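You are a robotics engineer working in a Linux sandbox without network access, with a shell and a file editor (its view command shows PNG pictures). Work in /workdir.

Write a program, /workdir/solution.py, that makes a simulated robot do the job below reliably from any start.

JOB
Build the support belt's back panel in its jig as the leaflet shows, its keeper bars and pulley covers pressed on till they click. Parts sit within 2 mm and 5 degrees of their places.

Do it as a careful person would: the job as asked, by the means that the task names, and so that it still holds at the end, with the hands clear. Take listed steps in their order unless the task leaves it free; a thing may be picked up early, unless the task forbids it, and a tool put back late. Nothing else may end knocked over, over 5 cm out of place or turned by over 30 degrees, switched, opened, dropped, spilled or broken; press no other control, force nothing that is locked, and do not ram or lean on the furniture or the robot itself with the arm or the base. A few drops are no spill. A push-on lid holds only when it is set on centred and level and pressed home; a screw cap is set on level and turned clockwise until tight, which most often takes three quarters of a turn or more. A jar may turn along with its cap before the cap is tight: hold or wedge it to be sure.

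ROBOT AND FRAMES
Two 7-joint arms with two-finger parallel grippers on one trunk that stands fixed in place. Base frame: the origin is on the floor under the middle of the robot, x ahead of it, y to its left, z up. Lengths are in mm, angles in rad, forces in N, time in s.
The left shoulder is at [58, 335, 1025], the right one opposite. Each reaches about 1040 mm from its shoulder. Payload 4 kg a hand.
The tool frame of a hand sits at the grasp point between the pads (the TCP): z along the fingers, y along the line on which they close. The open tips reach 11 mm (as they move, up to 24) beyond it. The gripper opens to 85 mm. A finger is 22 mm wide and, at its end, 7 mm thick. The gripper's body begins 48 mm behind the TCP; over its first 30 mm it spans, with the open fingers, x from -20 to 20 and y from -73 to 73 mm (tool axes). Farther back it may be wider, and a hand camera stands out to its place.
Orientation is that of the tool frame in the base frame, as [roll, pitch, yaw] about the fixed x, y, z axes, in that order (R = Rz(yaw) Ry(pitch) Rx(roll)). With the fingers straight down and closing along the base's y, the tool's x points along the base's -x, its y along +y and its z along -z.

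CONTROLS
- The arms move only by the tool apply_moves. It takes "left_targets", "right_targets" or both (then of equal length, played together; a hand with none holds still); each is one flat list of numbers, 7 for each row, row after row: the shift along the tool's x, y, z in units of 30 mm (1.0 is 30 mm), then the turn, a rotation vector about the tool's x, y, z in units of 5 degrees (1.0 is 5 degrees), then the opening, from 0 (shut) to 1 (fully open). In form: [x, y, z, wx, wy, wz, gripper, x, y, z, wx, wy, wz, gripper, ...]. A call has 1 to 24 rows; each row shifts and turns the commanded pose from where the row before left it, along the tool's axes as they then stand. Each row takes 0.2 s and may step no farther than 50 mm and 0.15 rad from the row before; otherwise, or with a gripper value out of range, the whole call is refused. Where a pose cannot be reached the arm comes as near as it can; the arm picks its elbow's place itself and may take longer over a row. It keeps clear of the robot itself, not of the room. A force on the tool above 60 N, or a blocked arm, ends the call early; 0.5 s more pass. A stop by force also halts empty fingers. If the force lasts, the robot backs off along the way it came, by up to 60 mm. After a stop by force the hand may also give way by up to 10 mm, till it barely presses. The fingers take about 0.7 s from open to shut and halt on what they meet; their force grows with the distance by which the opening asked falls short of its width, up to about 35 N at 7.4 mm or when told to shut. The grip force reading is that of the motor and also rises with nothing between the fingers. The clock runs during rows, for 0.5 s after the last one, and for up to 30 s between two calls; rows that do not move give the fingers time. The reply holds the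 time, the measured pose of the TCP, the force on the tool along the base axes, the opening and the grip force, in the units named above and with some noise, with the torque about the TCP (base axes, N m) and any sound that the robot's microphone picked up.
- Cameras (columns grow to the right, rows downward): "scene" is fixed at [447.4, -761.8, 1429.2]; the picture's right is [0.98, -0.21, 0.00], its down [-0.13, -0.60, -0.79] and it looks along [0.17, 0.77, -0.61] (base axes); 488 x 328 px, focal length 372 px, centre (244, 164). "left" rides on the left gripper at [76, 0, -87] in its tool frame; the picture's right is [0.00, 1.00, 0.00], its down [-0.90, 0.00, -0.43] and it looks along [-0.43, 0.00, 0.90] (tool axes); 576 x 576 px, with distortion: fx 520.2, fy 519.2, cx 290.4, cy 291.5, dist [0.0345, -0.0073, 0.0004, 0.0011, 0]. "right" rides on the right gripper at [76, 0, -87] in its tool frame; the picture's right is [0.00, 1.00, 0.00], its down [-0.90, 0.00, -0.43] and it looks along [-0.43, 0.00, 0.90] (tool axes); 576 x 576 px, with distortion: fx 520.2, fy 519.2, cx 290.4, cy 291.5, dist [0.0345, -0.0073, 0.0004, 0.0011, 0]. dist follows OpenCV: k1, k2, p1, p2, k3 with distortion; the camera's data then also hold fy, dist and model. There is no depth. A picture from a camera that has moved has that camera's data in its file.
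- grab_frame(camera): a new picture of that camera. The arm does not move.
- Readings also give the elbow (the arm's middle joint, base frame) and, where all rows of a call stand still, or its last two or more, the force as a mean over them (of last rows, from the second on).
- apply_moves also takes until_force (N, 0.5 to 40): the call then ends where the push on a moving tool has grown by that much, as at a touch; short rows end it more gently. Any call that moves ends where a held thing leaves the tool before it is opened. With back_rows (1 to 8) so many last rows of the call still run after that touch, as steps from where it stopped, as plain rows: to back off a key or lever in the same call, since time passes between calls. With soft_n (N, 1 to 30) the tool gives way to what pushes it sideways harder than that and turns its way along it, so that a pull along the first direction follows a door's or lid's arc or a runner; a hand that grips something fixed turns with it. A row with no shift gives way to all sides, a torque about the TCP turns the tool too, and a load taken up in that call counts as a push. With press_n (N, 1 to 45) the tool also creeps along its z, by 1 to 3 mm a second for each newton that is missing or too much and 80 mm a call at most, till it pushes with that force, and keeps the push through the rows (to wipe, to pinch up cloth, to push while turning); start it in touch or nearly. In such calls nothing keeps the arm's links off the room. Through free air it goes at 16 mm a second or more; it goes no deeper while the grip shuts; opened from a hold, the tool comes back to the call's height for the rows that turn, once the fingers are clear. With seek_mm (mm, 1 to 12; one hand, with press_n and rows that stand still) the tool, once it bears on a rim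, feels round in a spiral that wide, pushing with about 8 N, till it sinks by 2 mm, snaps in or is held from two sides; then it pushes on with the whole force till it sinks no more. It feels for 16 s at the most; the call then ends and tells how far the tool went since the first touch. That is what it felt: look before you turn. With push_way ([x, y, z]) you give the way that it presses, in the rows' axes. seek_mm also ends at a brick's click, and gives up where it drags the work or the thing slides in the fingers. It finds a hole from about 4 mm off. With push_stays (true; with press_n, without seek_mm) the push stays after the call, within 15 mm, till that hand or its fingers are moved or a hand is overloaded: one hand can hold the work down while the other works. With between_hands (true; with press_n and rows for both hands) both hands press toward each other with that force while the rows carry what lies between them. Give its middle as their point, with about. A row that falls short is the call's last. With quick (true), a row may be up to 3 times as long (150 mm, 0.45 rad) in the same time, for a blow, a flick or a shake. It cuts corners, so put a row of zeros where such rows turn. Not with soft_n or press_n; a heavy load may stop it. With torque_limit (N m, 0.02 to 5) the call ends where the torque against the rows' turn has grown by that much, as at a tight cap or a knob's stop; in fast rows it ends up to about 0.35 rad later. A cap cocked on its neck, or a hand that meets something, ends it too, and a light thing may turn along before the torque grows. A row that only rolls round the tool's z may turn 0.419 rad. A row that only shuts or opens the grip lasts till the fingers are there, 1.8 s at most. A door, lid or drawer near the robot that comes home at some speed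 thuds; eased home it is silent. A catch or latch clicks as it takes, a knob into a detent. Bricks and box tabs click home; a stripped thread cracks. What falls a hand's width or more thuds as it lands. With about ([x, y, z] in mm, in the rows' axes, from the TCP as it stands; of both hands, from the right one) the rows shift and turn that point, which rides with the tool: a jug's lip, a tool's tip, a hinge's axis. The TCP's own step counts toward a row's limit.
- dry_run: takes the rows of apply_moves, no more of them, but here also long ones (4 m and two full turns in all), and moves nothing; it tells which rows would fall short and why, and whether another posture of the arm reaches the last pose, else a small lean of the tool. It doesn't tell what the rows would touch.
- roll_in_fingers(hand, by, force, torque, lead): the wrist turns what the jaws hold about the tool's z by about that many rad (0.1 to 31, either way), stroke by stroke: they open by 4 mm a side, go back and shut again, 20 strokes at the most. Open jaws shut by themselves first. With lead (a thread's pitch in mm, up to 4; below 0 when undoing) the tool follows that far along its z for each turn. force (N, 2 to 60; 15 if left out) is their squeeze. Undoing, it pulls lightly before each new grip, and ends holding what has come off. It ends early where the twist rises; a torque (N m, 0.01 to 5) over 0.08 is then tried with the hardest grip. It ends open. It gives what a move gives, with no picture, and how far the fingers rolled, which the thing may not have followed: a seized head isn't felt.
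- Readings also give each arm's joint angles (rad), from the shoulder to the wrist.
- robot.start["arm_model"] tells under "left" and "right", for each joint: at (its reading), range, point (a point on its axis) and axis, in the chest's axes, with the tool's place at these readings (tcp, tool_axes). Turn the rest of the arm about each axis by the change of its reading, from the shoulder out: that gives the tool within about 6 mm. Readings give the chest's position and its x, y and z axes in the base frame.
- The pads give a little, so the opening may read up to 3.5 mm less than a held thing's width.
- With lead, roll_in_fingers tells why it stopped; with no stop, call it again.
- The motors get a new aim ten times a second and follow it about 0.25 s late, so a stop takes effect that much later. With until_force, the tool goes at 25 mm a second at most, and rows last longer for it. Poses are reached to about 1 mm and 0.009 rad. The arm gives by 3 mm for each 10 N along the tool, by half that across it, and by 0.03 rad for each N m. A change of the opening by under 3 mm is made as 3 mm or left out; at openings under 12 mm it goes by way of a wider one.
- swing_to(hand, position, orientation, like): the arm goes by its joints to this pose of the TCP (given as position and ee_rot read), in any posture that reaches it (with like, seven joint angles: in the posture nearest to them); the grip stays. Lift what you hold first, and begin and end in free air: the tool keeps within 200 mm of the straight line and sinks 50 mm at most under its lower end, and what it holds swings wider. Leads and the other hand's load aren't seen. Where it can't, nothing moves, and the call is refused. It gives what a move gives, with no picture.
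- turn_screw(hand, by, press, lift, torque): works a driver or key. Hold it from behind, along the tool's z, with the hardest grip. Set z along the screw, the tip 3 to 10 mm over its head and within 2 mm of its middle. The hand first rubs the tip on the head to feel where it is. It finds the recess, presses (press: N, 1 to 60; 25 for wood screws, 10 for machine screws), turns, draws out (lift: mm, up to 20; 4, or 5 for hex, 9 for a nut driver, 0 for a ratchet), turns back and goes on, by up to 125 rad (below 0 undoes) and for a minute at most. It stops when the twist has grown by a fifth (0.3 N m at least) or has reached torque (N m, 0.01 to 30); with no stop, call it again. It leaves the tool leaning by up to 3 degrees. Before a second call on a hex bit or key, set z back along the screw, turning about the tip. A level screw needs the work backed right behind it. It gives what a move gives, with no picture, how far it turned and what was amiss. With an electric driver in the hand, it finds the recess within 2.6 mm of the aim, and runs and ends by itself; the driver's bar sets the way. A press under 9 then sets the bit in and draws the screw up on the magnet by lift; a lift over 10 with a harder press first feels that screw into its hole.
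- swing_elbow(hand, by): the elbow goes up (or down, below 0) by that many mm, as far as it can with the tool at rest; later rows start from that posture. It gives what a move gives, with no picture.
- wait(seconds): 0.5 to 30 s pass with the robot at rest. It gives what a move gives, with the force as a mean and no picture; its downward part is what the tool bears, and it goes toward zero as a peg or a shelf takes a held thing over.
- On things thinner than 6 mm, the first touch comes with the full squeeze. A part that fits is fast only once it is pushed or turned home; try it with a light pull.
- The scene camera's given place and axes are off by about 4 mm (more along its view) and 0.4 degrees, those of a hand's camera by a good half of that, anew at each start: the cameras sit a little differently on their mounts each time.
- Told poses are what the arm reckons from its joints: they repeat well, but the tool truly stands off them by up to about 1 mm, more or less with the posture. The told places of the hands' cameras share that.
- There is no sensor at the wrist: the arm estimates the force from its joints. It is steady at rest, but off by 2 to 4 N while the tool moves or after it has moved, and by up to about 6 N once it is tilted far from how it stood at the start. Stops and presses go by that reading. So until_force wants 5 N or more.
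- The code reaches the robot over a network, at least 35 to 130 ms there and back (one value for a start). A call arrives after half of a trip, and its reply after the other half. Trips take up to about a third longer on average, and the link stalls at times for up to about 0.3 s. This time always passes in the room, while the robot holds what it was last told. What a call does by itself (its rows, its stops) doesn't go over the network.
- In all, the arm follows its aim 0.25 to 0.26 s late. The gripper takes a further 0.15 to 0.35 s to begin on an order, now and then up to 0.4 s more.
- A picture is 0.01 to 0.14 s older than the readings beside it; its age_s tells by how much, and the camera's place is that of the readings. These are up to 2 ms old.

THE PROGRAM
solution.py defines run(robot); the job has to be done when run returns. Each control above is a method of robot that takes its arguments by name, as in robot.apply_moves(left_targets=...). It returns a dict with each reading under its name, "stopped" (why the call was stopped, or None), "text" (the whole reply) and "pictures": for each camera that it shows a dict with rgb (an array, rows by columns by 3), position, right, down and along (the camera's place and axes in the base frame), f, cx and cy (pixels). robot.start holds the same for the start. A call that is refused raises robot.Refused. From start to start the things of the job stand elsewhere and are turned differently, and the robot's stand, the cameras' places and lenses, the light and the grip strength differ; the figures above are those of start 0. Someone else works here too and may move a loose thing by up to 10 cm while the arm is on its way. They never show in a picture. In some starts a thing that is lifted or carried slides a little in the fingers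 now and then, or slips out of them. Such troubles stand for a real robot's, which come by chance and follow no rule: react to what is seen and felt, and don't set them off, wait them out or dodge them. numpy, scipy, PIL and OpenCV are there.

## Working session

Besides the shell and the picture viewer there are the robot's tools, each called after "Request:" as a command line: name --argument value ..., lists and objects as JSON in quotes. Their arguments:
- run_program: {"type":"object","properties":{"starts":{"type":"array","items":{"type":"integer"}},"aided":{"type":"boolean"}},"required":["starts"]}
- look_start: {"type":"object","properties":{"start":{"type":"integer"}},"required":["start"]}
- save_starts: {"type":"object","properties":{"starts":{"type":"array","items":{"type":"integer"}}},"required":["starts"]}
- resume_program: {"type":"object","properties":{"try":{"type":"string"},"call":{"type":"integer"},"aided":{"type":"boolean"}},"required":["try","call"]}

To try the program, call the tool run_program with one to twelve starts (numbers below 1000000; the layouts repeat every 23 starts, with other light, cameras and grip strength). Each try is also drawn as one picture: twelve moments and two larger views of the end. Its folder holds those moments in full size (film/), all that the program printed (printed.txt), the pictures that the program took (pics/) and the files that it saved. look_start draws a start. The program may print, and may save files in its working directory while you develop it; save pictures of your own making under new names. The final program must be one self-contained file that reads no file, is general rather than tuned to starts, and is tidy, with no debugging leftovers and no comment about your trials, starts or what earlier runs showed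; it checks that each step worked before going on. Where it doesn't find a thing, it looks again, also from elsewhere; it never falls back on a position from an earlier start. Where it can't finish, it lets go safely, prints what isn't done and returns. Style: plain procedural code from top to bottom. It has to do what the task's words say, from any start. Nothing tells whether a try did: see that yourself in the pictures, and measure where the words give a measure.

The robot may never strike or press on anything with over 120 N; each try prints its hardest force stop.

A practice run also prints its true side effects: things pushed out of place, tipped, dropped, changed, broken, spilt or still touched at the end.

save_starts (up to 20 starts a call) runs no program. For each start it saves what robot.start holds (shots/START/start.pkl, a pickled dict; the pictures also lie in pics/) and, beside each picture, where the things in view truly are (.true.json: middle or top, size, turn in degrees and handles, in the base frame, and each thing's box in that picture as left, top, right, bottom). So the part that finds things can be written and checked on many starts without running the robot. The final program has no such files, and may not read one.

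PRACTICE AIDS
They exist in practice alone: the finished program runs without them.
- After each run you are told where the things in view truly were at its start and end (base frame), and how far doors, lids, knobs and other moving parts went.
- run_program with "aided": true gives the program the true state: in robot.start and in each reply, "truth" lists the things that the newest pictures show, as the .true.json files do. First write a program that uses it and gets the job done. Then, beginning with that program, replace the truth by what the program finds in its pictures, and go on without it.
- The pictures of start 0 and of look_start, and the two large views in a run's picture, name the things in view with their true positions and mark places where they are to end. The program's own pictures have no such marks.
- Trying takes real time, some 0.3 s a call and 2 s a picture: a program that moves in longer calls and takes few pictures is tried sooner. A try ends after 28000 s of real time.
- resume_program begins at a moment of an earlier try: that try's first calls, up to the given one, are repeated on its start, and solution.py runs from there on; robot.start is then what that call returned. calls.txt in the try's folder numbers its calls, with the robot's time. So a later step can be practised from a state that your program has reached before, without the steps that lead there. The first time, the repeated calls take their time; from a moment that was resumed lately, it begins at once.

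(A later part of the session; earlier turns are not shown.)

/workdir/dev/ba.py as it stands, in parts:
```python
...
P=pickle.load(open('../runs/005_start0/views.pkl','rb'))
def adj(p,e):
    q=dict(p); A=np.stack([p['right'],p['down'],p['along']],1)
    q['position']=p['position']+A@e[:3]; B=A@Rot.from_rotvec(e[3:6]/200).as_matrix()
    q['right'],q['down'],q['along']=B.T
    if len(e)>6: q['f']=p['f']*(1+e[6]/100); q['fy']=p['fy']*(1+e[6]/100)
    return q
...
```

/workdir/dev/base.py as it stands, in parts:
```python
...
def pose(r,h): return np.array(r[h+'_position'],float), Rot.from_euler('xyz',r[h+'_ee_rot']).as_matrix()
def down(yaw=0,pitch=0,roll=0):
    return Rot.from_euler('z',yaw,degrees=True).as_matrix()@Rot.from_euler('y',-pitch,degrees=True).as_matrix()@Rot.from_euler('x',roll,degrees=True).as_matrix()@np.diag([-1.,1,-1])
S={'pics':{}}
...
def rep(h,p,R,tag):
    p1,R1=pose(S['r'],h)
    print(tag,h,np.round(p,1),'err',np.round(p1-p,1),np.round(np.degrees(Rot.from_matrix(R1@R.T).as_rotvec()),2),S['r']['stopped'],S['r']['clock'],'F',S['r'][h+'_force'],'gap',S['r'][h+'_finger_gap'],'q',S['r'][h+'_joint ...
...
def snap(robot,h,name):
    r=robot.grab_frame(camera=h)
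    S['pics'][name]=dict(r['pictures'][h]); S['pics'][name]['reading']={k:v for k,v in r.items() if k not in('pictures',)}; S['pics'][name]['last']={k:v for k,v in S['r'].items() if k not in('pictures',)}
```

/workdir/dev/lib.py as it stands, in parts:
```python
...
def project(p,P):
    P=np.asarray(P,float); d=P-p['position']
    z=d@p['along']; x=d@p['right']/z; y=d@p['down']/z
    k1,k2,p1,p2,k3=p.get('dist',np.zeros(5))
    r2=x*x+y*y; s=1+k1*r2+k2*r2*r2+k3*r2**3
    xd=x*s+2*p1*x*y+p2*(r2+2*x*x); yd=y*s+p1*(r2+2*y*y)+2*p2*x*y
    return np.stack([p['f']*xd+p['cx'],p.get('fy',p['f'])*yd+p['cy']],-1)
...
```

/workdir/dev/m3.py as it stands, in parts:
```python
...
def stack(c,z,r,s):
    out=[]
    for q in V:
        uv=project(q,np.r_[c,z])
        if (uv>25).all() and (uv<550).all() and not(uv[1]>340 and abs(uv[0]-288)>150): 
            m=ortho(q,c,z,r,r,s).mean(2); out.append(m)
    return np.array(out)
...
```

View /workdir/pics/a.png

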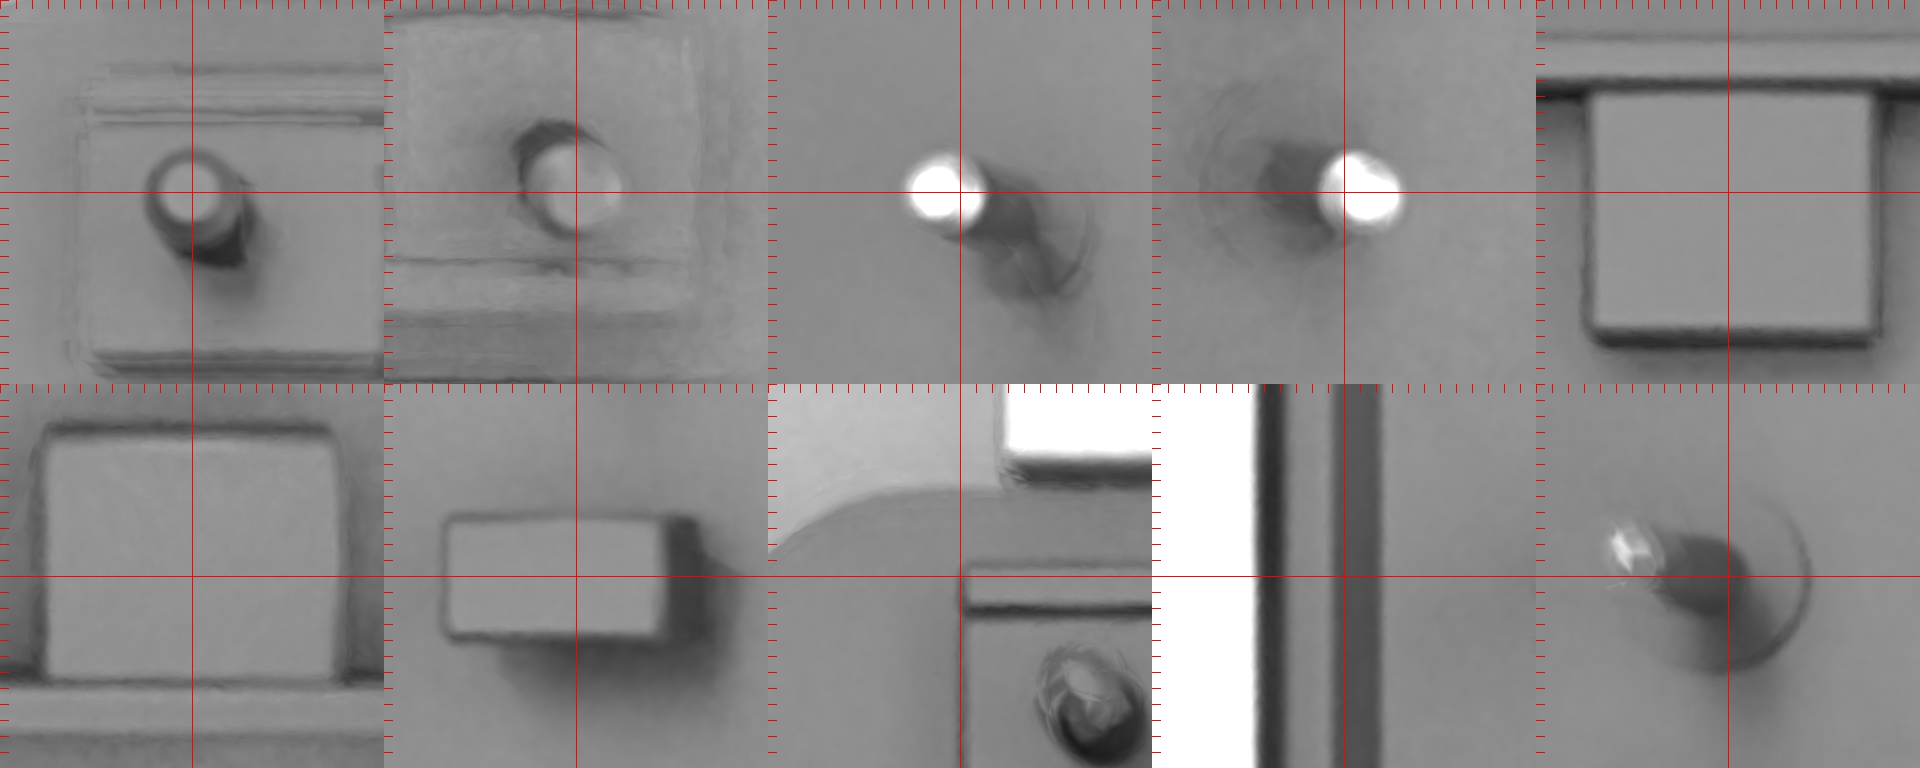

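View /workdir/pics/b.png

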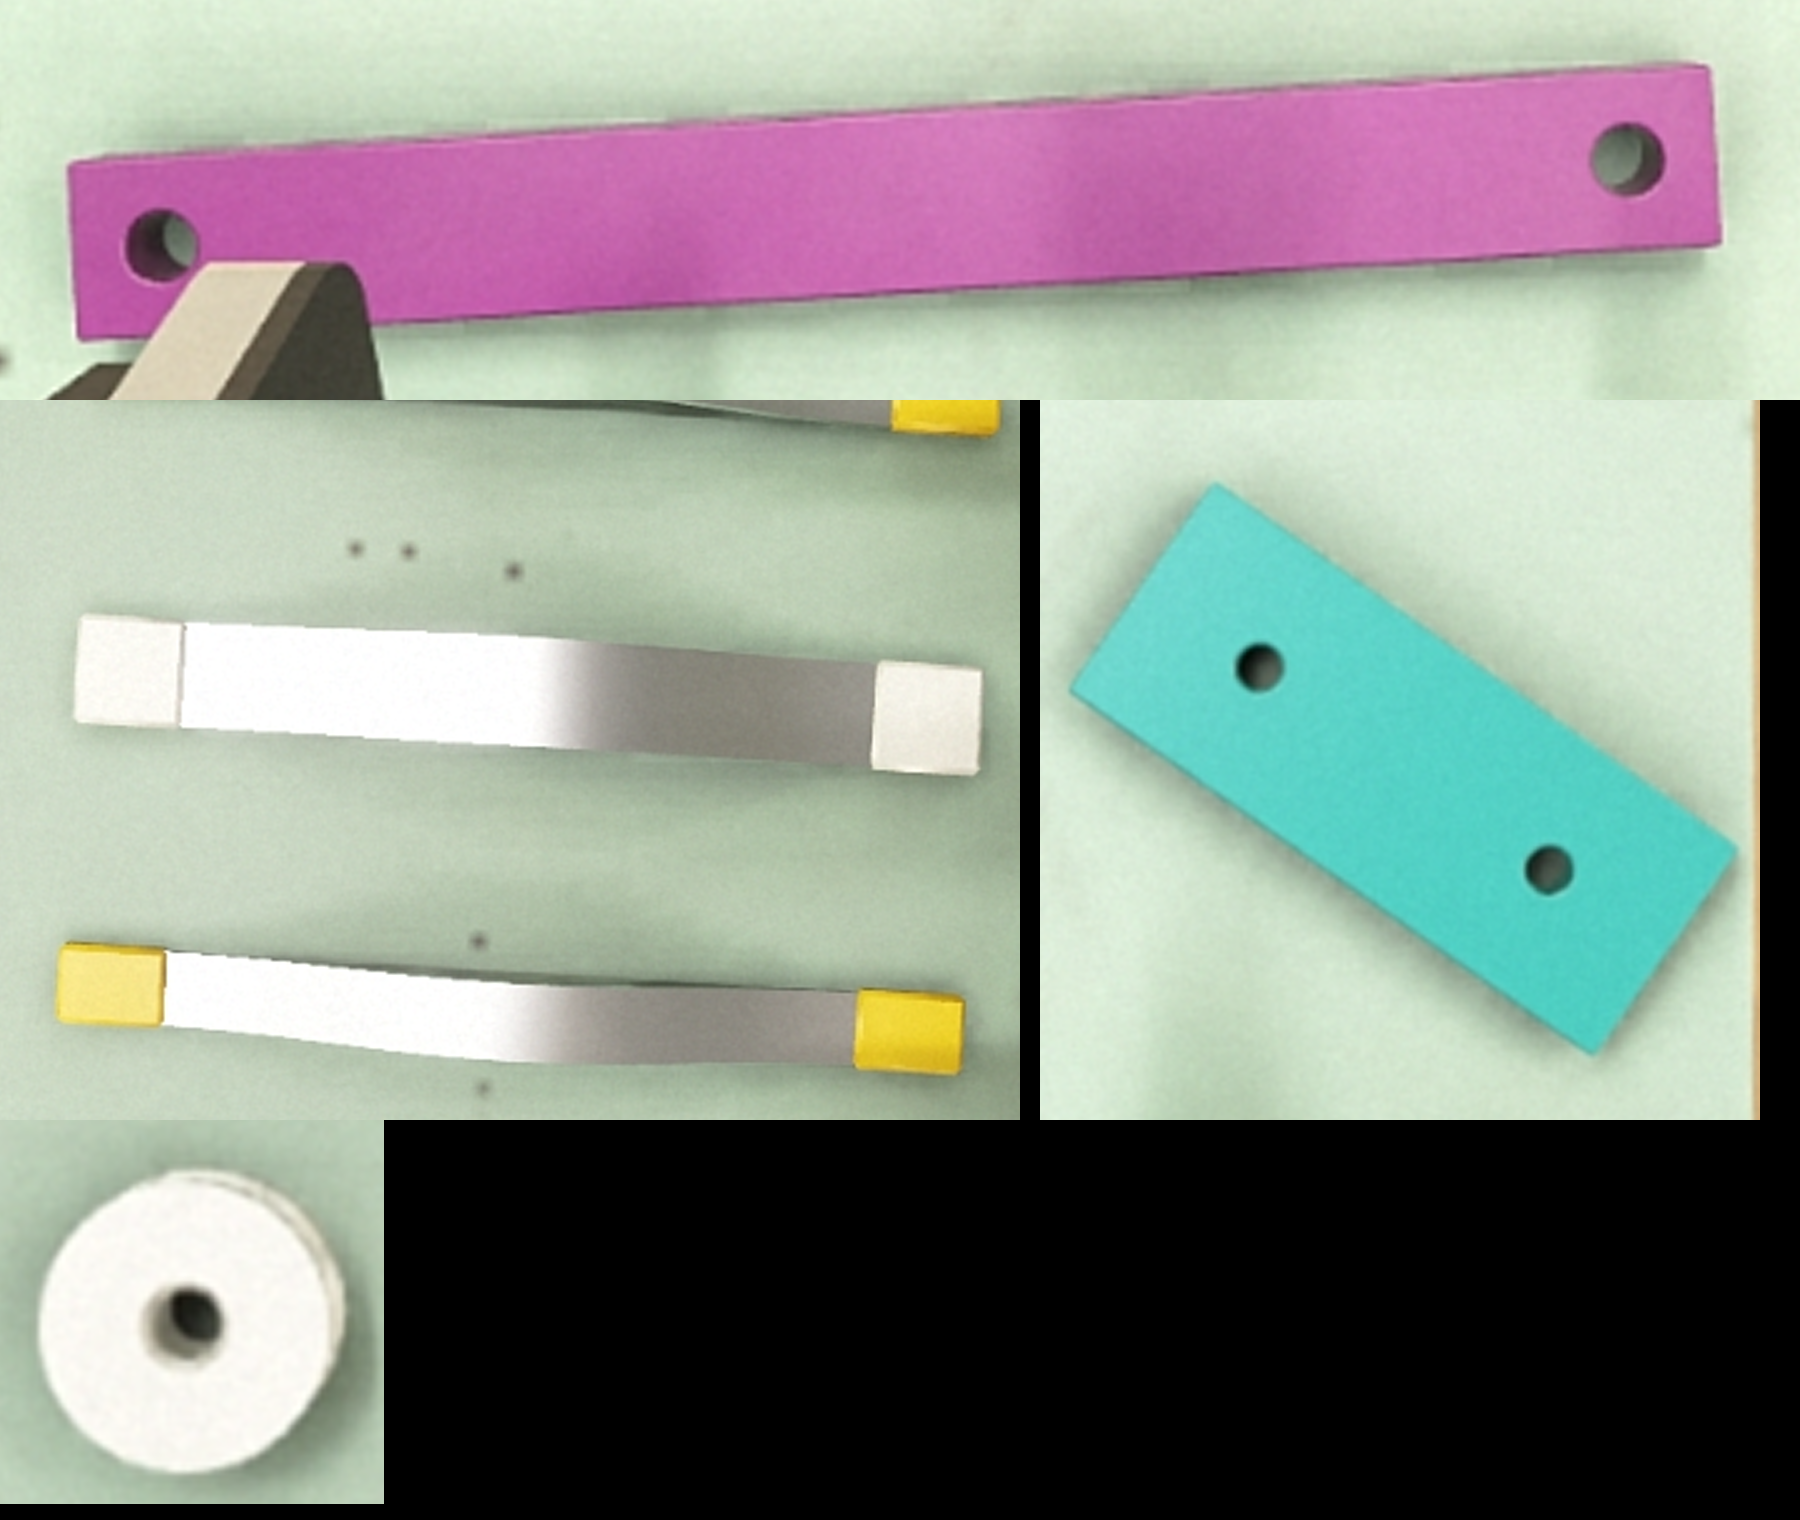

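```bash
cd /workdir; cat dev/base.py - > solution.py <<'EOF'
C={}
def go(robot,h,p,R,g=1.0,step=40,hold=0,**kw):
    p=np.array(p,float); p0,R0=C[h]
    rv=Rot.from_matrix(R0.T@R).as_rotvec()
    n=int(max(1,np.ceil(np.linalg.norm(p-p0)/step),np.ceil(np.linalg.norm(rv)/0.14)))
    rows=[];Rc=R0
    for i in range(n):
        rows.append(list(Rc.T@(p-p0)/n/30)+list(np.degrees(rv/n)/5)+[g]); Rc=Rc@Rot.from_rotvec(rv/n).as_matrix()
    rows+=[[0]*6+[g]]*hold
    for i in range(0,len(rows),24):
        S['r']=robot.apply_moves(**{h+'_targets':[float(v) for r in rows[i:i+24] for v in r]},**kw)
    C[h]=(p,R); LOG.append((TAG[0],p,R,{k:v for k,v in S['r'].items() if k!='pictures'}))
LOG=[];TAG=['']
def run(robot):
    S['r']=robot.start
    for h in ('left','right'): C[h]=pose(robot.start,h)
    rng=np.random.default_rng(0)
    h='right'
    go(robot,h,[500,-400,1000.],down(-90)); go(robot,h,[600,-400,950.],down(180,-25))
    R=down(-160,-25); p=np.array([720,-50,830.]); go(robot,h,p,R)
    TAG[0]='pos'
    for i in range(40): go(robot,h,p+rng.uniform(-3,3,3),R)
    TAG[0]='rot'
    for i in range(40): go(robot,h,p,Rot.from_rotvec(rng.uniform(-.025,.025,3)).as_matrix()@R)
    TAG[0]='far'
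    for i in range(10):
        d=rng.uniform(-1,1,3); go(robot,h,p+d+[0,0,20],R); go(robot,h,p+d,R)
    TAG[0]='touch'
    for g,pitch in ((1,0),(.5,0),(.3,0),(0,0),(.3,-25),(.3,-40),(.3,25)):
        R=down(180,pitch)
        go(robot,h,[620,-480,790],R,g=g,hold=3)
        go(robot,h,[620,-480,740],R,g=g,step=5,until_force=6)
        print(g,pitch,S['r']['stopped'],S['r'][h+'_position'],S['r'][h+'_force'],S['r'][h+'_finger_gap'],S['r']['clock'])
        C[h]=pose(S['r'],h)
        go(robot,h,*C[h],g=g,hold=2); print('  zero',S['r'][h+'_position'],S['r'][h+'_force'])
        for k in range(3):
            go(robot,h,C[h][0]+[0,0,1],C[h][1],g=g,hold=2); print('  up',S['r'][h+'_position'],S['r'][h+'_force'])
        go(robot,h,[620,-480,790],R,g=g); rep(h,np.array([620,-480,790]),R,'back')
    print(S['r']['text'])
    TAG[0]='pos2'
    R=down(-160,-25); go(robot,h,[620,-400,850],R);go(robot,h,p,R)
    for i in range(20): go(robot,h,p+rng.uniform(-3,3,3),R)
    TAG[0]='jig'
    R=down(180,-25)
    go(robot,h,[590,-60,830],R,g=0); go(robot,h,[590,-60,770],R,g=0,hold=2)
    go(robot,h,[650,-60,770],R,g=0,step=3,until_force=25); print(S['r']['text'])
    C[h]=pose(S['r'],h); go(robot,h,[580,-60,830],R,g=0)
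    go(robot,h,[690,0,1000],R,g=1); snap(robot,h,'jig')
    pickle.dump((LOG,S['pics']),open('log.pkl','wb'))
EOF
```

```text
(no output)
```

Request:
run_program --starts '[0]' --aided true

```text
start 0: the program ran to its end; ended at 189 s after 180 calls; force stops 0; side effects: none; picture: runs/006_start0/film.png
truly, at the start (base frame, mm): wide stay middle [621.0, 396.0, 755.0], turned -86.0 degrees; wide stay middle [615.0, 310.0, 755.0], turned -87.0 degrees; narrow stay middle [612.0, 364.0, 755.0], turned -87.0 degrees; narrow stay middle [618.0, 258.0, 755.0], turned -87.0 degrees; lace pulley middle [763.0, -177.0, 751.0], turned -161.0 degrees; lace pulley middle [577.0, -254.0, 752.0], turned -136.0 degrees; lace pulley middle [595.0, -308.0, 752.0], turned -139.0 degrees; lace pulley middle [574.0, -183.0, 752.0], turned 64.0 degrees; keeper bar middle [733.0, 345.0, 752.0], turned -87.0 degrees; pulley cover middle [674.0, -248.0, 752.0], turned -79.0 degrees; keeper bar middle [811.0, 409.0, 752.0], turned 109.0 degrees; pulley cover middle [743.0, -334.0, 752.0], turned 145.0 degrees; stay board middle [668.0, 341.0, 744.0], turned -87.0 degrees; pulley board middle [690.0, -280.0, 744.0], turned -90.0 degrees
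truly, at the end (base frame, mm): wide stay middle [621.0, 396.0, 755.0], turned -86.0 degrees; wide stay middle [615.0, 310.0, 755.0], turned -87.0 degrees; narrow stay middle [612.0, 364.0, 755.0], turned -87.0 degrees; narrow stay middle [618.0, 258.0, 755.0], turned -87.0 degrees; lace pulley middle [763.0, -177.0, 751.0], turned -161.0 degrees; lace pulley middle [577.0, -254.0, 752.0], turned -136.0 degrees; lace pulley middle [595.0, -308.0, 752.0], turned -139.0 degrees; lace pulley middle [574.0, -183.0, 752.0], turned 64.0 degrees; keeper bar middle [733.0, 345.0, 752.0], turned -87.0 degrees; pulley cover middle [674.0, -248.0, 752.0], turned -79.0 degrees; keeper bar middle [811.0, 409.0, 752.0], turned 109.0 degrees; pulley cover middle [743.0, -334.0, 752.0], turned 145.0 degrees; back shell middle [750.0, 12.0, 760.0], turned -83.0 degrees; panel jig middle [751.0, 12.0, 748.0], turned -83.0 degrees; leaflet middle [968.0, 13.0, 873.0], turned -89.0 degrees; stay board middle [668.0, 341.0, 744.0], turned -87.0 degrees
s the tool got [619.4, -480.5, 765.1] [2.3, 0.6, 0.2] 25.9 141.3
  zero [619.7, -480.5, 765.1] [2.3, 0.6, 0.4]
  up [619.6, -480.5, 766.1] [1.4, 0.2, -0.6]
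  up [619.6, -480.3, 767.2] [2.2, -0.4, -1.8]
  up [619.6, -480.5, 768.3] [2.5, 0.2, -1.2]
back right [ 620 -480  790] err [ 0.3 -0.1 -0.3] [0.02 0.18 0.13] None 146.8 F [1.9, 0.6, -1.6] gap 25.9 q [-0.756, 0.86, -0.518, 2.037, -0.183, -0.323, 0.719]
0.3 25 stopped in row 7 (right hand): the force on the tool changed by as much as was asked; the commanded pose now lies on the row's line, as far along as the tool got [619.7, -479.8, 766.1] [-3.1, 1.0, 0.6] 25.9 152.0
  zero [620.0, -479.8, 766.1] [-2.5, 1.1, -0.2]
  up [620.0, -479.7, 767.1] [-1.5, 0.9, -1.0]
  up [620.0, -479.9, 768.3] [-2.0, 1.4, -0.9]
  up [619.9, -479.8, 769.4] [-2.3, 1.0, -1.3]
back right [ 620 -480  790] err [ 0.5  0.1 -0.7] [-0.19  0.1   0.2 ] None 157.3 F [-2.1, -0.9, -1.8] gap 25.9 q [-0.171, 1.274, 0.187, 0.55, -0.065, 1.749, 0.269]
clock: 157.3
left_position: [481.9, 250.8, 1046.5]
left_ee_rot: [3.141, 0.0, -3.142]
left_force: [0.4, 0.9, 0.2]
left_moment: [-0.14, 0.2, -0.19]
left_finger_gap: 85.2
left_grip_force: 0.0
left_joint angles: [-0.316, 0.384, -0.728, 1.484, 0.258, 1.372, 2.716]
left_elbow: [204.0, 384.0, 1416.1]
right_position: [620.5, -479.9, 789.3]
right_ee_rot: [3.138, 0.438, 0.002]
right_force: [-2.1, -0.9, -1.8]
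right_moment: [-0.12, -0.38, -0.19]
right_finger_gap: 25.9
right_grip_force: 0.1
right_joint angles: [-0.171, 1.274, 0.187, 0.55, -0.065, 1.749, 0.269]
right_elbow: [456.1, -404.2, 1147.0]
right joints allow a turn about the tool's z of: [3.491, -2.967]
chest position: [0.1, -0.2, 1024.8]
chest axes: [[1.0, 0.0, 0.0], [0.0, 1.0, 0.0], [0.0, 0.0, 1.0]]
clock: 185.7
left_position: [481.4, 250.8, 1046.8]
left_ee_rot: [3.141, 0.0, -3.142]
left_force: [0.6, 1.1, -0.1]
left_moment: [-0.09, 0.4, -0.08]
left_finger_gap: 85.2
left_grip_force: 0.2
left_joint angles: [-0.316, 0.384, -0.728, 1.484, 0.258, 1.372, 2.716]
left_elbow: [203.9, 384.0, 1417.0]
right_position: [641.4, -61.4, 770.5]
right_ee_rot: [3.133, -0.421, 0.009]
right_force: [-13.2, -4.7, 6.1]
right_moment: [-0.06, 0.08, 0.05]
right_finger_gap: 0.0
right_grip_force: 27.8
right_joint angles: [0.784, 0.913, 0.426, 1.562, -0.3, 0.363, -0.305]
right_elbow: [300.9, -98.1, 1280.0]
right joints allow a turn about the tool's z of: [3.491, -4.538]
chest position: [-0.3, -0.3, 1024.8]
chest axes: [[1.0, 0.0, 0.0005], [0.0, 1.0, 0.0001], [-0.0005, -0.0001, 1.0]]
```

```bash
cd /workdir; grep -A4 "stopped in" runs/006_start0/printed.txt | sed 's/stopped in.*tool got//' | grep -v '^--' | head -40; cat > dev/q.py <<'EOF'
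import pickle,numpy as np
from scipy.spatial.transform import Rotation as Rot
from PIL import Image,ImageDraw
L,pics=pickle.load(open('runs/006_start0/log.pkl','rb'))
np.set_printoptions(precision=2,suppress=True,linewidth=200)
im=Image.new('RGB',(1500,1000),'white');d=ImageDraw.Draw(im)
for tag in ('pos','far','pos2','rot'):
    A=[];B=[]
    for t,p,R,r in L:
        if t!=tag: continue
        R0=[l[2] for l in L if l[0]=='pos'][0]
        if tag=='far' and p[2]>840: continue
        if tag=='pos2' and p[0]<700: continue
        if tag!='rot': A.append(p-[720,-50,830]);B.append(np.array(r['right_position'])-[720,-50,830])
        else:
            A.append(Rot.from_matrix(R@R0.T).as_rotvec()*120); B.append(Rot.from_matrix(Rot.from_euler('xyz',r['right_ee_rot']).as_matrix()@R0.T).as_rotvec()*120)
    A=np.array(A);B=np.array(B); print(tag,(B-A).mean(0),(B-A).std(0))
    for k in range(3):
        ox=250+500*k;oy=750 if tag=='rot' else 250
        for a,b in zip(A[:,k],B[:,k]): d.ellipse([ox+a*60-3,oy-b*60-3,ox+a*60+3,oy-b*60+3],fill=dict(pos='red',far='blue',pos2='green',rot='black')[tag])
        d.line([ox-200,oy+200,ox+200,oy-200],fill='gray')
im.save('pics/a.png')
EOF
python3 dev/q.py
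```

```text
1 0  [619.4, -480.4, 750.9] [-0.4, 0.0, 0.4] 85.2 95.7
  zero [619.7, -480.2, 750.9] [-0.2, 0.1, -0.1]
  up [619.5, -480.3, 751.8] [0.5, 0.5, -0.7]
  up [619.6, -480.3, 752.9] [-1.2, 0.3, -0.9]
  up [619.6, -480.1, 754.0] [-0.8, -0.7, -2.0]
0.5 0  [620.7, -479.9, 762.0] [-0.1, -0.7, 0.5] 43.2 105.1
  zero [620.7, -479.9, 762.0] [-0.2, -0.6, -0.2]
  up [620.9, -479.8, 763.1] [-0.7, -0.4, -1.1]
  up [620.9, -479.9, 764.2] [-0.8, -1.1, -0.6]
  up [620.8, -479.8, 765.0] [-0.6, -1.9, -1.0]
0.3 0  [619.4, -479.6, 763.6] [-0.9, 0.8, 0.8] 25.9 114.0
  zero [619.6, -479.7, 763.6] [-0.3, 0.8, -0.2]
  up [619.7, -479.6, 764.8] [-0.2, -0.2, 0.3]
  up [619.4, -479.5, 765.7] [-0.3, 0.1, -0.1]
  up [619.7, -479.5, 766.8] [0.3, -0.2, -0.6]
0 0  [619.4, -480.0, 763.9] [-0.2, -0.1, 0.7] 0.0 123.1
  zero [619.7, -480.0, 763.9] [0.5, 0.1, -0.5]
  up [619.9, -480.1, 764.8] [0.2, -0.3, -0.8]
  up [619.9, -480.0, 766.2] [-0.6, -0.9, -0.9]
  up [620.0, -480.1, 766.9] [-0.5, -0.1, -0.1]
0.3 -25  [621.3, -479.9, 766.0] [0.1, -0.8, -1.4] 25.9 132.3
  zero [621.3, -479.9, 766.0] [0.2, -0.9, -1.3]
  up [621.5, -480.0, 767.1] [0.4, -0.4, -1.7]
  up [621.4, -480.1, 768.2] [1.2, 1.3, -2.0]
  up [621.2, -479.8, 768.9] [0.8, -0.4, -0.9]
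0.3 -40  [619.4, -480.5, 765.1] [2.3, 0.6, 0.2] 25.9 141.3
  zero [619.7, -480.5, 765.1] [2.3, 0.6, 0.4]
  up [619.6, -480.5, 766.1] [1.4, 0.2, -0.6]
  up [619.6, -480.3, 767.2] [2.2, -0.4, -1.8]
  up [619.6, -480.5, 768.3] [2.5, 0.2, -1.2]
0.3 25  [619.7, -479.8, 766.1] [-3.1, 1.0, 0.6] 25.9 152.0
  zero [620.0, -479.8, 766.1] [-2.5, 1.1, -0.2]
  up [620.0, -479.7, 767.1] [-1.5, 0.9, -1.0]
  up [620.0, -479.9, 768.3] [-2.0, 1.4, -0.9]
  up [619.9, -479.8, 769.4] [-2.3, 1.0, -1.3]
pos [-0.51  0.2   0.41] [0.3  0.33 0.35]
far [-0.58 -0.2   0.57] [0.3  0.25 0.48]
pos2 [-0.8   0.18 -0.79] [0.27 0.36 0.43]
rot [0.08 0.26 0.14] [0.27 0.33 0.27]
```

View /workdir/pics/a.png

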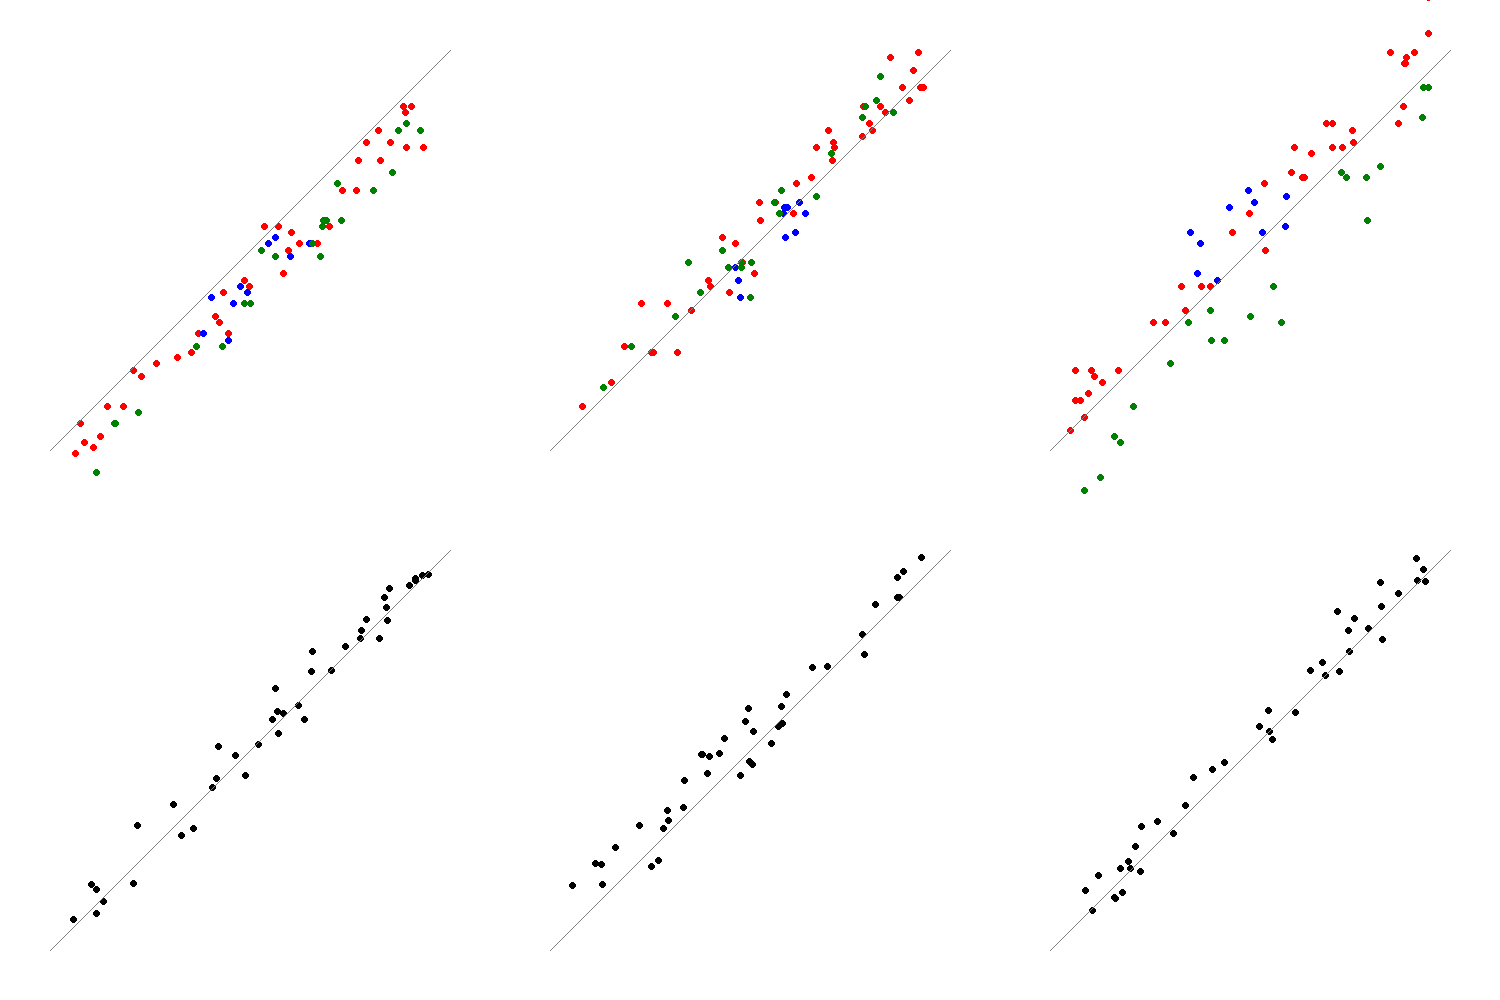

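```bash
cd /workdir; cat > dev/q2.py <<'EOF'
import pickle,numpy as np
from scipy.spatial.transform import Rotation as Rot
L,pics=pickle.load(open('runs/006_start0/log.pkl','rb'))
np.set_printoptions(precision=2,suppress=True,linewidth=200)
R0=[l[2] for l in L if l[0]=='pos'][0]
for tag in ('pos','rot','far'):
  LL=[l for l in L if l[0]==tag]
  M=np.array([l[3]['right_position'] for l in LL]); Cc=np.array([l[1] for l in LL])
  RM=np.array([Rot.from_matrix(Rot.from_euler('xyz',l[3]['right_ee_rot']).as_matrix()@R0.T).as_rotvec()*1000 for l in LL])
  RC=np.array([Rot.from_matrix(l[2]@R0.T).as_rotvec()*1000 for l in LL])
  for i in range(1,14): print(tag,'dcmd',Cc[i]-Cc[i-1],'dmeas',M[i]-M[i-1],'err',M[i]-Cc[i],'| rot d',np.round(RM[i]-RM[i-1]),'err',np.round(RM[i]-RC[i]))
  for nm,D,qs in (('pos',np.diff(M,axis=0),np.arange(.7,1.4,.02)),('posTool',np.diff(M,axis=0)@R0,np.arange(.7,1.4,.02)),('rot',np.diff(RM,axis=0),np.arange(5,12,.1)),('rotTool',np.diff(RM,axis=0)@R0,np.arange(5,12,.1))):
    sc=[np.cos(2*np.pi*D/q).mean() for q in qs]; print(nm,round(qs[np.argmax(sc)],2),round(max(sc),2))
EOF
python3 dev/q2.py
```

```text
pos dcmd [-3.72  3.26  5.23] dmeas [-3.5  2.8  4.9] err [-0.5   0.02 -0.38] | rot d [-1. -3. -1.] err [-1.  3.  2.]
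pos dcmd [ 3.54 -0.5  -2.21] dmeas [ 3.4 -0.4 -2.1] err [-0.64  0.12 -0.26] | rot d [1. 3. 1.] err [-0.  6.  3.]
pos dcmd [ 1.97  0.52 -3.25] dmeas [ 1.7  0.9 -3. ] err [-0.91  0.5  -0.02] | rot d [0. 0. 0.] err [-0.  6.  3.]
pos dcmd [-0.47 -4.69  4.36] dmeas [ 0.3 -5.   4.7] err [-0.14  0.2   0.32] | rot d [0. 0. 0.] err [-0.  6.  3.]
pos dcmd [-4.09  4.98 -1.13] dmeas [-4.   5.  -0.6] err [-0.05  0.22  0.85] | rot d [-1. -3. -1.] err [-2.  3.  2.]
pos dcmd [ 0.74 -2.64 -3.08] dmeas [ 0.2 -2.2 -3.6] err [-0.6   0.66  0.33] | rot d [1. 3. 1.] err [-0.  6.  3.]
pos dcmd [-1.05  1.49  3.71] dmeas [-1.1  1.   3.7] err [-0.65  0.18  0.32] | rot d [-0. -2. -0.] err [-1.  3.  2.]
pos dcmd [ 2.95 -1.72  2.1 ] dmeas [ 3.2 -1.7  2.4] err [-0.39  0.2   0.62] | rot d [0. 2. 0.] err [-0.  6.  3.]
pos dcmd [ 2.19  1.81 -2.08] dmeas [ 1.4  2.2 -2.4] err [-1.19  0.59  0.3 ] | rot d [0. 0. 0.] err [-0.  6.  3.]
pos dcmd [-1.75 -1.78 -3.09] dmeas [-1.6 -2.3 -3.2] err [-1.03  0.07  0.19] | rot d [0. 0. 0.] err [-0.  6.  3.]
pos dcmd [0.2  0.82 1.05] dmeas [0.3 1.4 1.4] err [-0.93  0.65  0.54] | rot d [ 1. -2.  0.] err [0. 4. 3.]
pos dcmd [-1.41  2.18  3.74] dmeas [-0.9  2.4  3.8] err [-0.42  0.86  0.6 ] | rot d [0. 0. 0.] err [0. 4. 3.]
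pos dcmd [-0.77 -1.91 -3.67] dmeas [-0.9 -2.4 -4.2] err [-0.55  0.37  0.07] | rot d [-1.  2. -0.] err [-0.  6.  3.]
pos 1.22 0.14
posTool 1.22 0.14
rot 11.9 0.83
rotTool 11.9 0.84
rot dcmd [0. 0. 0.] dmeas [ 0.  -0.3 -0.5] err [-0.5  0.1  0.4] | rot d [ 15. -12. -33.] err [1. 1. 3.]
rot dcmd [0. 0. 0.] dmeas [0.3 0.1 0.4] err [-0.2  0.2  0.8] | rot d [ 18.  -5. -11.] err [ 3. -2. -2.]
rot dcmd [0. 0. 0.] dmeas [-0.2 -0.6 -0.6] err [-0.4 -0.4  0.2] | rot d [-30.  22.  23.] err [ 3.  2. -0.]
rot dcmd [0. 0. 0.] dmeas [0.5 0.5 0. ] err [0.1 0.1 0.2] | rot d [ 24.  -5. -14.] err [ 1. -2. -1.]
rot dcmd [0. 0. 0.] dmeas [0.  0.  0.1] err [0.1 0.1 0.3] | rot d [-16.  12.  17.] err [ 5. -3. -1.]
rot dcmd [0. 0. 0.] dmeas [-0.3 -0.1  0.5] err [-0.2  0.   0.8] | rot d [ 23. -14.   0.] err [1. 6. 3.]
rot dcmd [0. 0. 0.] dmeas [-0.2  0.6  0.7] err [-0.4  0.6  1.5] | rot d [-19.  21. -25.] err [ 0.  3. -2.]
rot dcmd [0. 0. 0.] dmeas [-0.2 -0.7 -1.4] err [-0.6 -0.1  0.1] | rot d [-9.  1.  0.] err [1. 1. 3.]
rot dcmd [0. 0. 0.] dmeas [0.4 0.  1. ] err [-0.2 -0.1  1.1] | rot d [ 22. -22.  36.] err [2. 4. 0.]
rot dcmd [0. 0. 0.] dmeas [-0.3 -0.7 -0.3] err [-0.5 -0.8  0.8] | rot d [-42.  -0. -34.] err [1. 6. 4.]
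rot dcmd [0. 0. 0.] dmeas [0.1 0.5 0. ] err [-0.4 -0.3  0.8] | rot d [28. -9. 30.] err [-3.  1.  2.]
rot dcmd [0. 0. 0.] dmeas [0.2 0.5 0.3] err [-0.2  0.2  1.1] | rot d [19. -4.  8.] err [1. 5. 2.]
rot dcmd [0. 0. 0.] dmeas [ 0.2  0.  -0.1] err [0.  0.2 1. ] | rot d [-42.  10. -22.] err [3. 3. 2.]
pos 1.38 0.11
posTool 1.38 0.09
rot 7.2 0.19
rotTool 5.6 0.05
far dcmd [  0.   0. -20.] dmeas [  0.7   0.2 -19. ] err [-0.17 -0.33  0.3 ] | rot d [ 1. -2. -2.] err [ 0.  4. -3.]
far dcmd [ 0.6 -0.3 19.6] dmeas [ 0.3 -0.2 19.3] err [-0.46 -0.23 -0.01] | rot d [-0.  0.  2.] err [ 0.  4. -1.]
far dcmd [  0.   0. -20.] dmeas [ -0.2   0.3 -19.9] err [-0.66  0.07  0.09] | rot d [ 0. -0. -2.] err [ 0.  4. -3.]
far dcmd [ 0.35  0.2  18.92] dmeas [ 0.4  0.6 18.9] err [-0.61  0.47  0.07] | rot d [-0.  0.  2.] err [ 0.  4. -1.]
far dcmd [  0.   0. -20.] dmeas [  0.4  -0.5 -19.6] err [-0.21 -0.03  0.47] | rot d [ 0. -0. -2.] err [ 0.  4. -3.]
far dcmd [ 0.36 -1.06 20.52] dmeas [ 0.2 -0.9 19.8] err [-0.37  0.14 -0.25] | rot d [-0.  0.  2.] err [ 0.  4. -1.]
far dcmd [  0.   0. -20.] dmeas [ -0.4  -0.2 -18.7] err [-0.77 -0.06  1.05] | rot d [0. 0. 0.] err [ 0.  4. -1.]
far dcmd [ 0.32  0.8  20.32] dmeas [ 0.2  1.1 19.8] err [-0.89  0.24  0.53] | rot d [ 0. -0. -2.] err [ 0.  4. -3.]
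far dcmd [  0.   0. -20.] dmeas [  0.   -0.2 -19.5] err [-0.89  0.04  1.03] | rot d [-0.  0.  2.] err [ 0.  4. -1.]
far dcmd [-1.14  0.19 19.2 ] dmeas [-1.  -0.3 18.3] err [-0.75 -0.46  0.13] | rot d [ 0. -0. -2.] err [ 0.  4. -3.]
far dcmd [  0.   0. -20.] dmeas [  0.3   0.  -19.2] err [-0.45 -0.46  0.93] | rot d [-0.  0.  2.] err [ 0.  4. -1.]
far dcmd [ 0.57 -0.18 21.42] dmeas [ 0.5 -0.1 19.4] err [-0.52 -0.38 -1.1 ] | rot d [0. 0. 0.] err [ 0.  4. -1.]
far dcmd [  0.   0. -20.] dmeas [  0.3   0.5 -19.1] err [-0.22  0.12 -0.2 ] | rot d [ 1. -2. -2.] err [ 1.  2. -3.]
pos 1.38 0.06
posTool 1.38 0.16
rot 11.9 0.83
rotTool 11.9 0.82
```

```bash
cd /workdir; cat > dev/q3.py <<'EOF'
import pickle,numpy as np
from scipy.spatial.transform import Rotation as Rot
L,pics=pickle.load(open('runs/006_start0/log.pkl','rb'))
np.set_printoptions(precision=3,suppress=True,linewidth=200)
LL=[l for l in L if l[0]=='pos']
M=np.array([l[3]['right_position'] for l in LL])-[720,-50,830]; Cc=np.array([l[1] for l in LL])-[720,-50,830]
g=np.arange(-1.6,1.6,.03); K=np.stack(np.meshgrid(g,g,g[g>=-.01],indexing='ij'),-1).reshape(-1,3); K=K[np.linalg.norm(K,axis=1)>.45]
s=np.concatenate([abs(np.exp(2j*np.pi*(k@M.T)).mean(1)) for k in np.array_split(K,20)])
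out=[]
for i in np.argsort(-s)[:3000]:
    if all(np.linalg.norm(K[i]-k)>.2 for k in out): out.append(K[i]); print(K[i],round(1/np.linalg.norm(K[i]),2),round(s[i],2))
    if len(out)>6: break
E=M-Cc; E-=E.mean(0); D=np.diff(Cc,axis=0)
print('corr with move',[round(np.corrcoef(E[1:,k],np.sign(D[:,k]))[0,1],2) for k in range(3)])
print(np.array([l[3]['right_joint angles'] for l in LL[:6]]))
EOF
python3 dev/q3.py
```

```text
[ 0.29 -0.73  0.02] 1.27 0.55
[-0.31  0.71 -0.01] 1.29 0.55
[1.25 0.86 0.65] 0.61 0.52
[1.49 0.53 1.34] 0.48 0.52
[0.26 1.55 1.22] 0.5 0.5
[0.23 1.52 0.71] 0.59 0.49
[ 1.25 -0.97  0.44] 0.61 0.49
corr with move [np.float64(-0.31), np.float64(0.06), np.float64(-0.0)]
[[ 0.501  0.899  0.178  1.285 -0.218  0.543  0.094]
 [ 0.51   0.887  0.183  1.292 -0.216  0.548  0.086]
 [ 0.504  0.897  0.182  1.278 -0.216  0.552  0.089]
 [ 0.504  0.904  0.182  1.271 -0.216  0.552  0.089]
 [ 0.494  0.894  0.176  1.278 -0.216  0.553  0.098]
 [ 0.51   0.892  0.183  1.286 -0.215  0.548  0.084]]
```

```bash
cd /workdir/dev; cat > m4.py <<'EOF'
from ba import *
x=pickle.load(open('cal_right.pkl','rb'))
W=Image.new('RGB',(576*3,576*2))
for i,g in enumerate((1,.6,.4,.3,.2,0)):
    p=P[f'g{g}']; q=adj(p,x[:7]); r=p['last']; T=np.array(r['right_position']); R=Rot.from_euler('xyz',r['right_ee_rot']).as_matrix()
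    gap=r['right_finger_gap']; L=24.2-57+np.sqrt(57**2-(gap/2-5.9)**2)
    A=np.stack([p['right'],p['down'],p['along']],1)
    print(np.round(R.T@(p['position']-T),2),np.round(R.T@A,4).tolist())
    im=p['rgb'].copy()
    for s in (1,-1):
        B=np.array([[a,s*(gap/2+b),L-c] for a in (-11,11) for b in (0,7) for c in (0,37.5)])
        uv=project(q,B@R.T+T)
        for a in range(8):
            for b in range(a):
                if bin(a^b).count('1')==1: cv2.line(im,tuple(np.round(uv[a]).astype(int)),tuple(np.round(uv[b]).astype(int)),(255,0,0),1)
    W.paste(Image.fromarray(im),((i%3)*576,(i//3)*576))
W.save('../pics/a.png')
EOF
python3 m4.py
```

```text
[ 74.95   0.48 -87.71] [[-0.0009, -0.9023, -0.431], [1.0001, -0.001, 0.0003], [-0.0007, -0.4309, 0.9024]]
[ 74.96   0.53 -88.02] [[-0.0012, -0.9026, -0.4305], [1.0, -0.0012, -0.0002], [-0.0003, -0.4305, 0.9026]]
[ 74.61   0.5  -87.74] [[-0.001, -0.9027, -0.4302], [1.0, -0.001, -0.0002], [-0.0003, -0.4303, 0.9028]]
[ 74.79   0.45 -87.94] [[0.0001, -0.9028, -0.4301], [1.0, 0.0001, 0.0002], [-0.0001, -0.43, 0.9028]]
[ 74.7    0.42 -87.98] [[0.0001, -0.9028, -0.4301], [1.0, 0.0001, 0.0001], [-0.0001, -0.4301, 0.9027]]
[ 74.63   0.4  -87.52] [[-0.0004, -0.9025, -0.4306], [0.9999, 0.0003, -0.0015], [0.0015, -0.4306, 0.9025]]
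```

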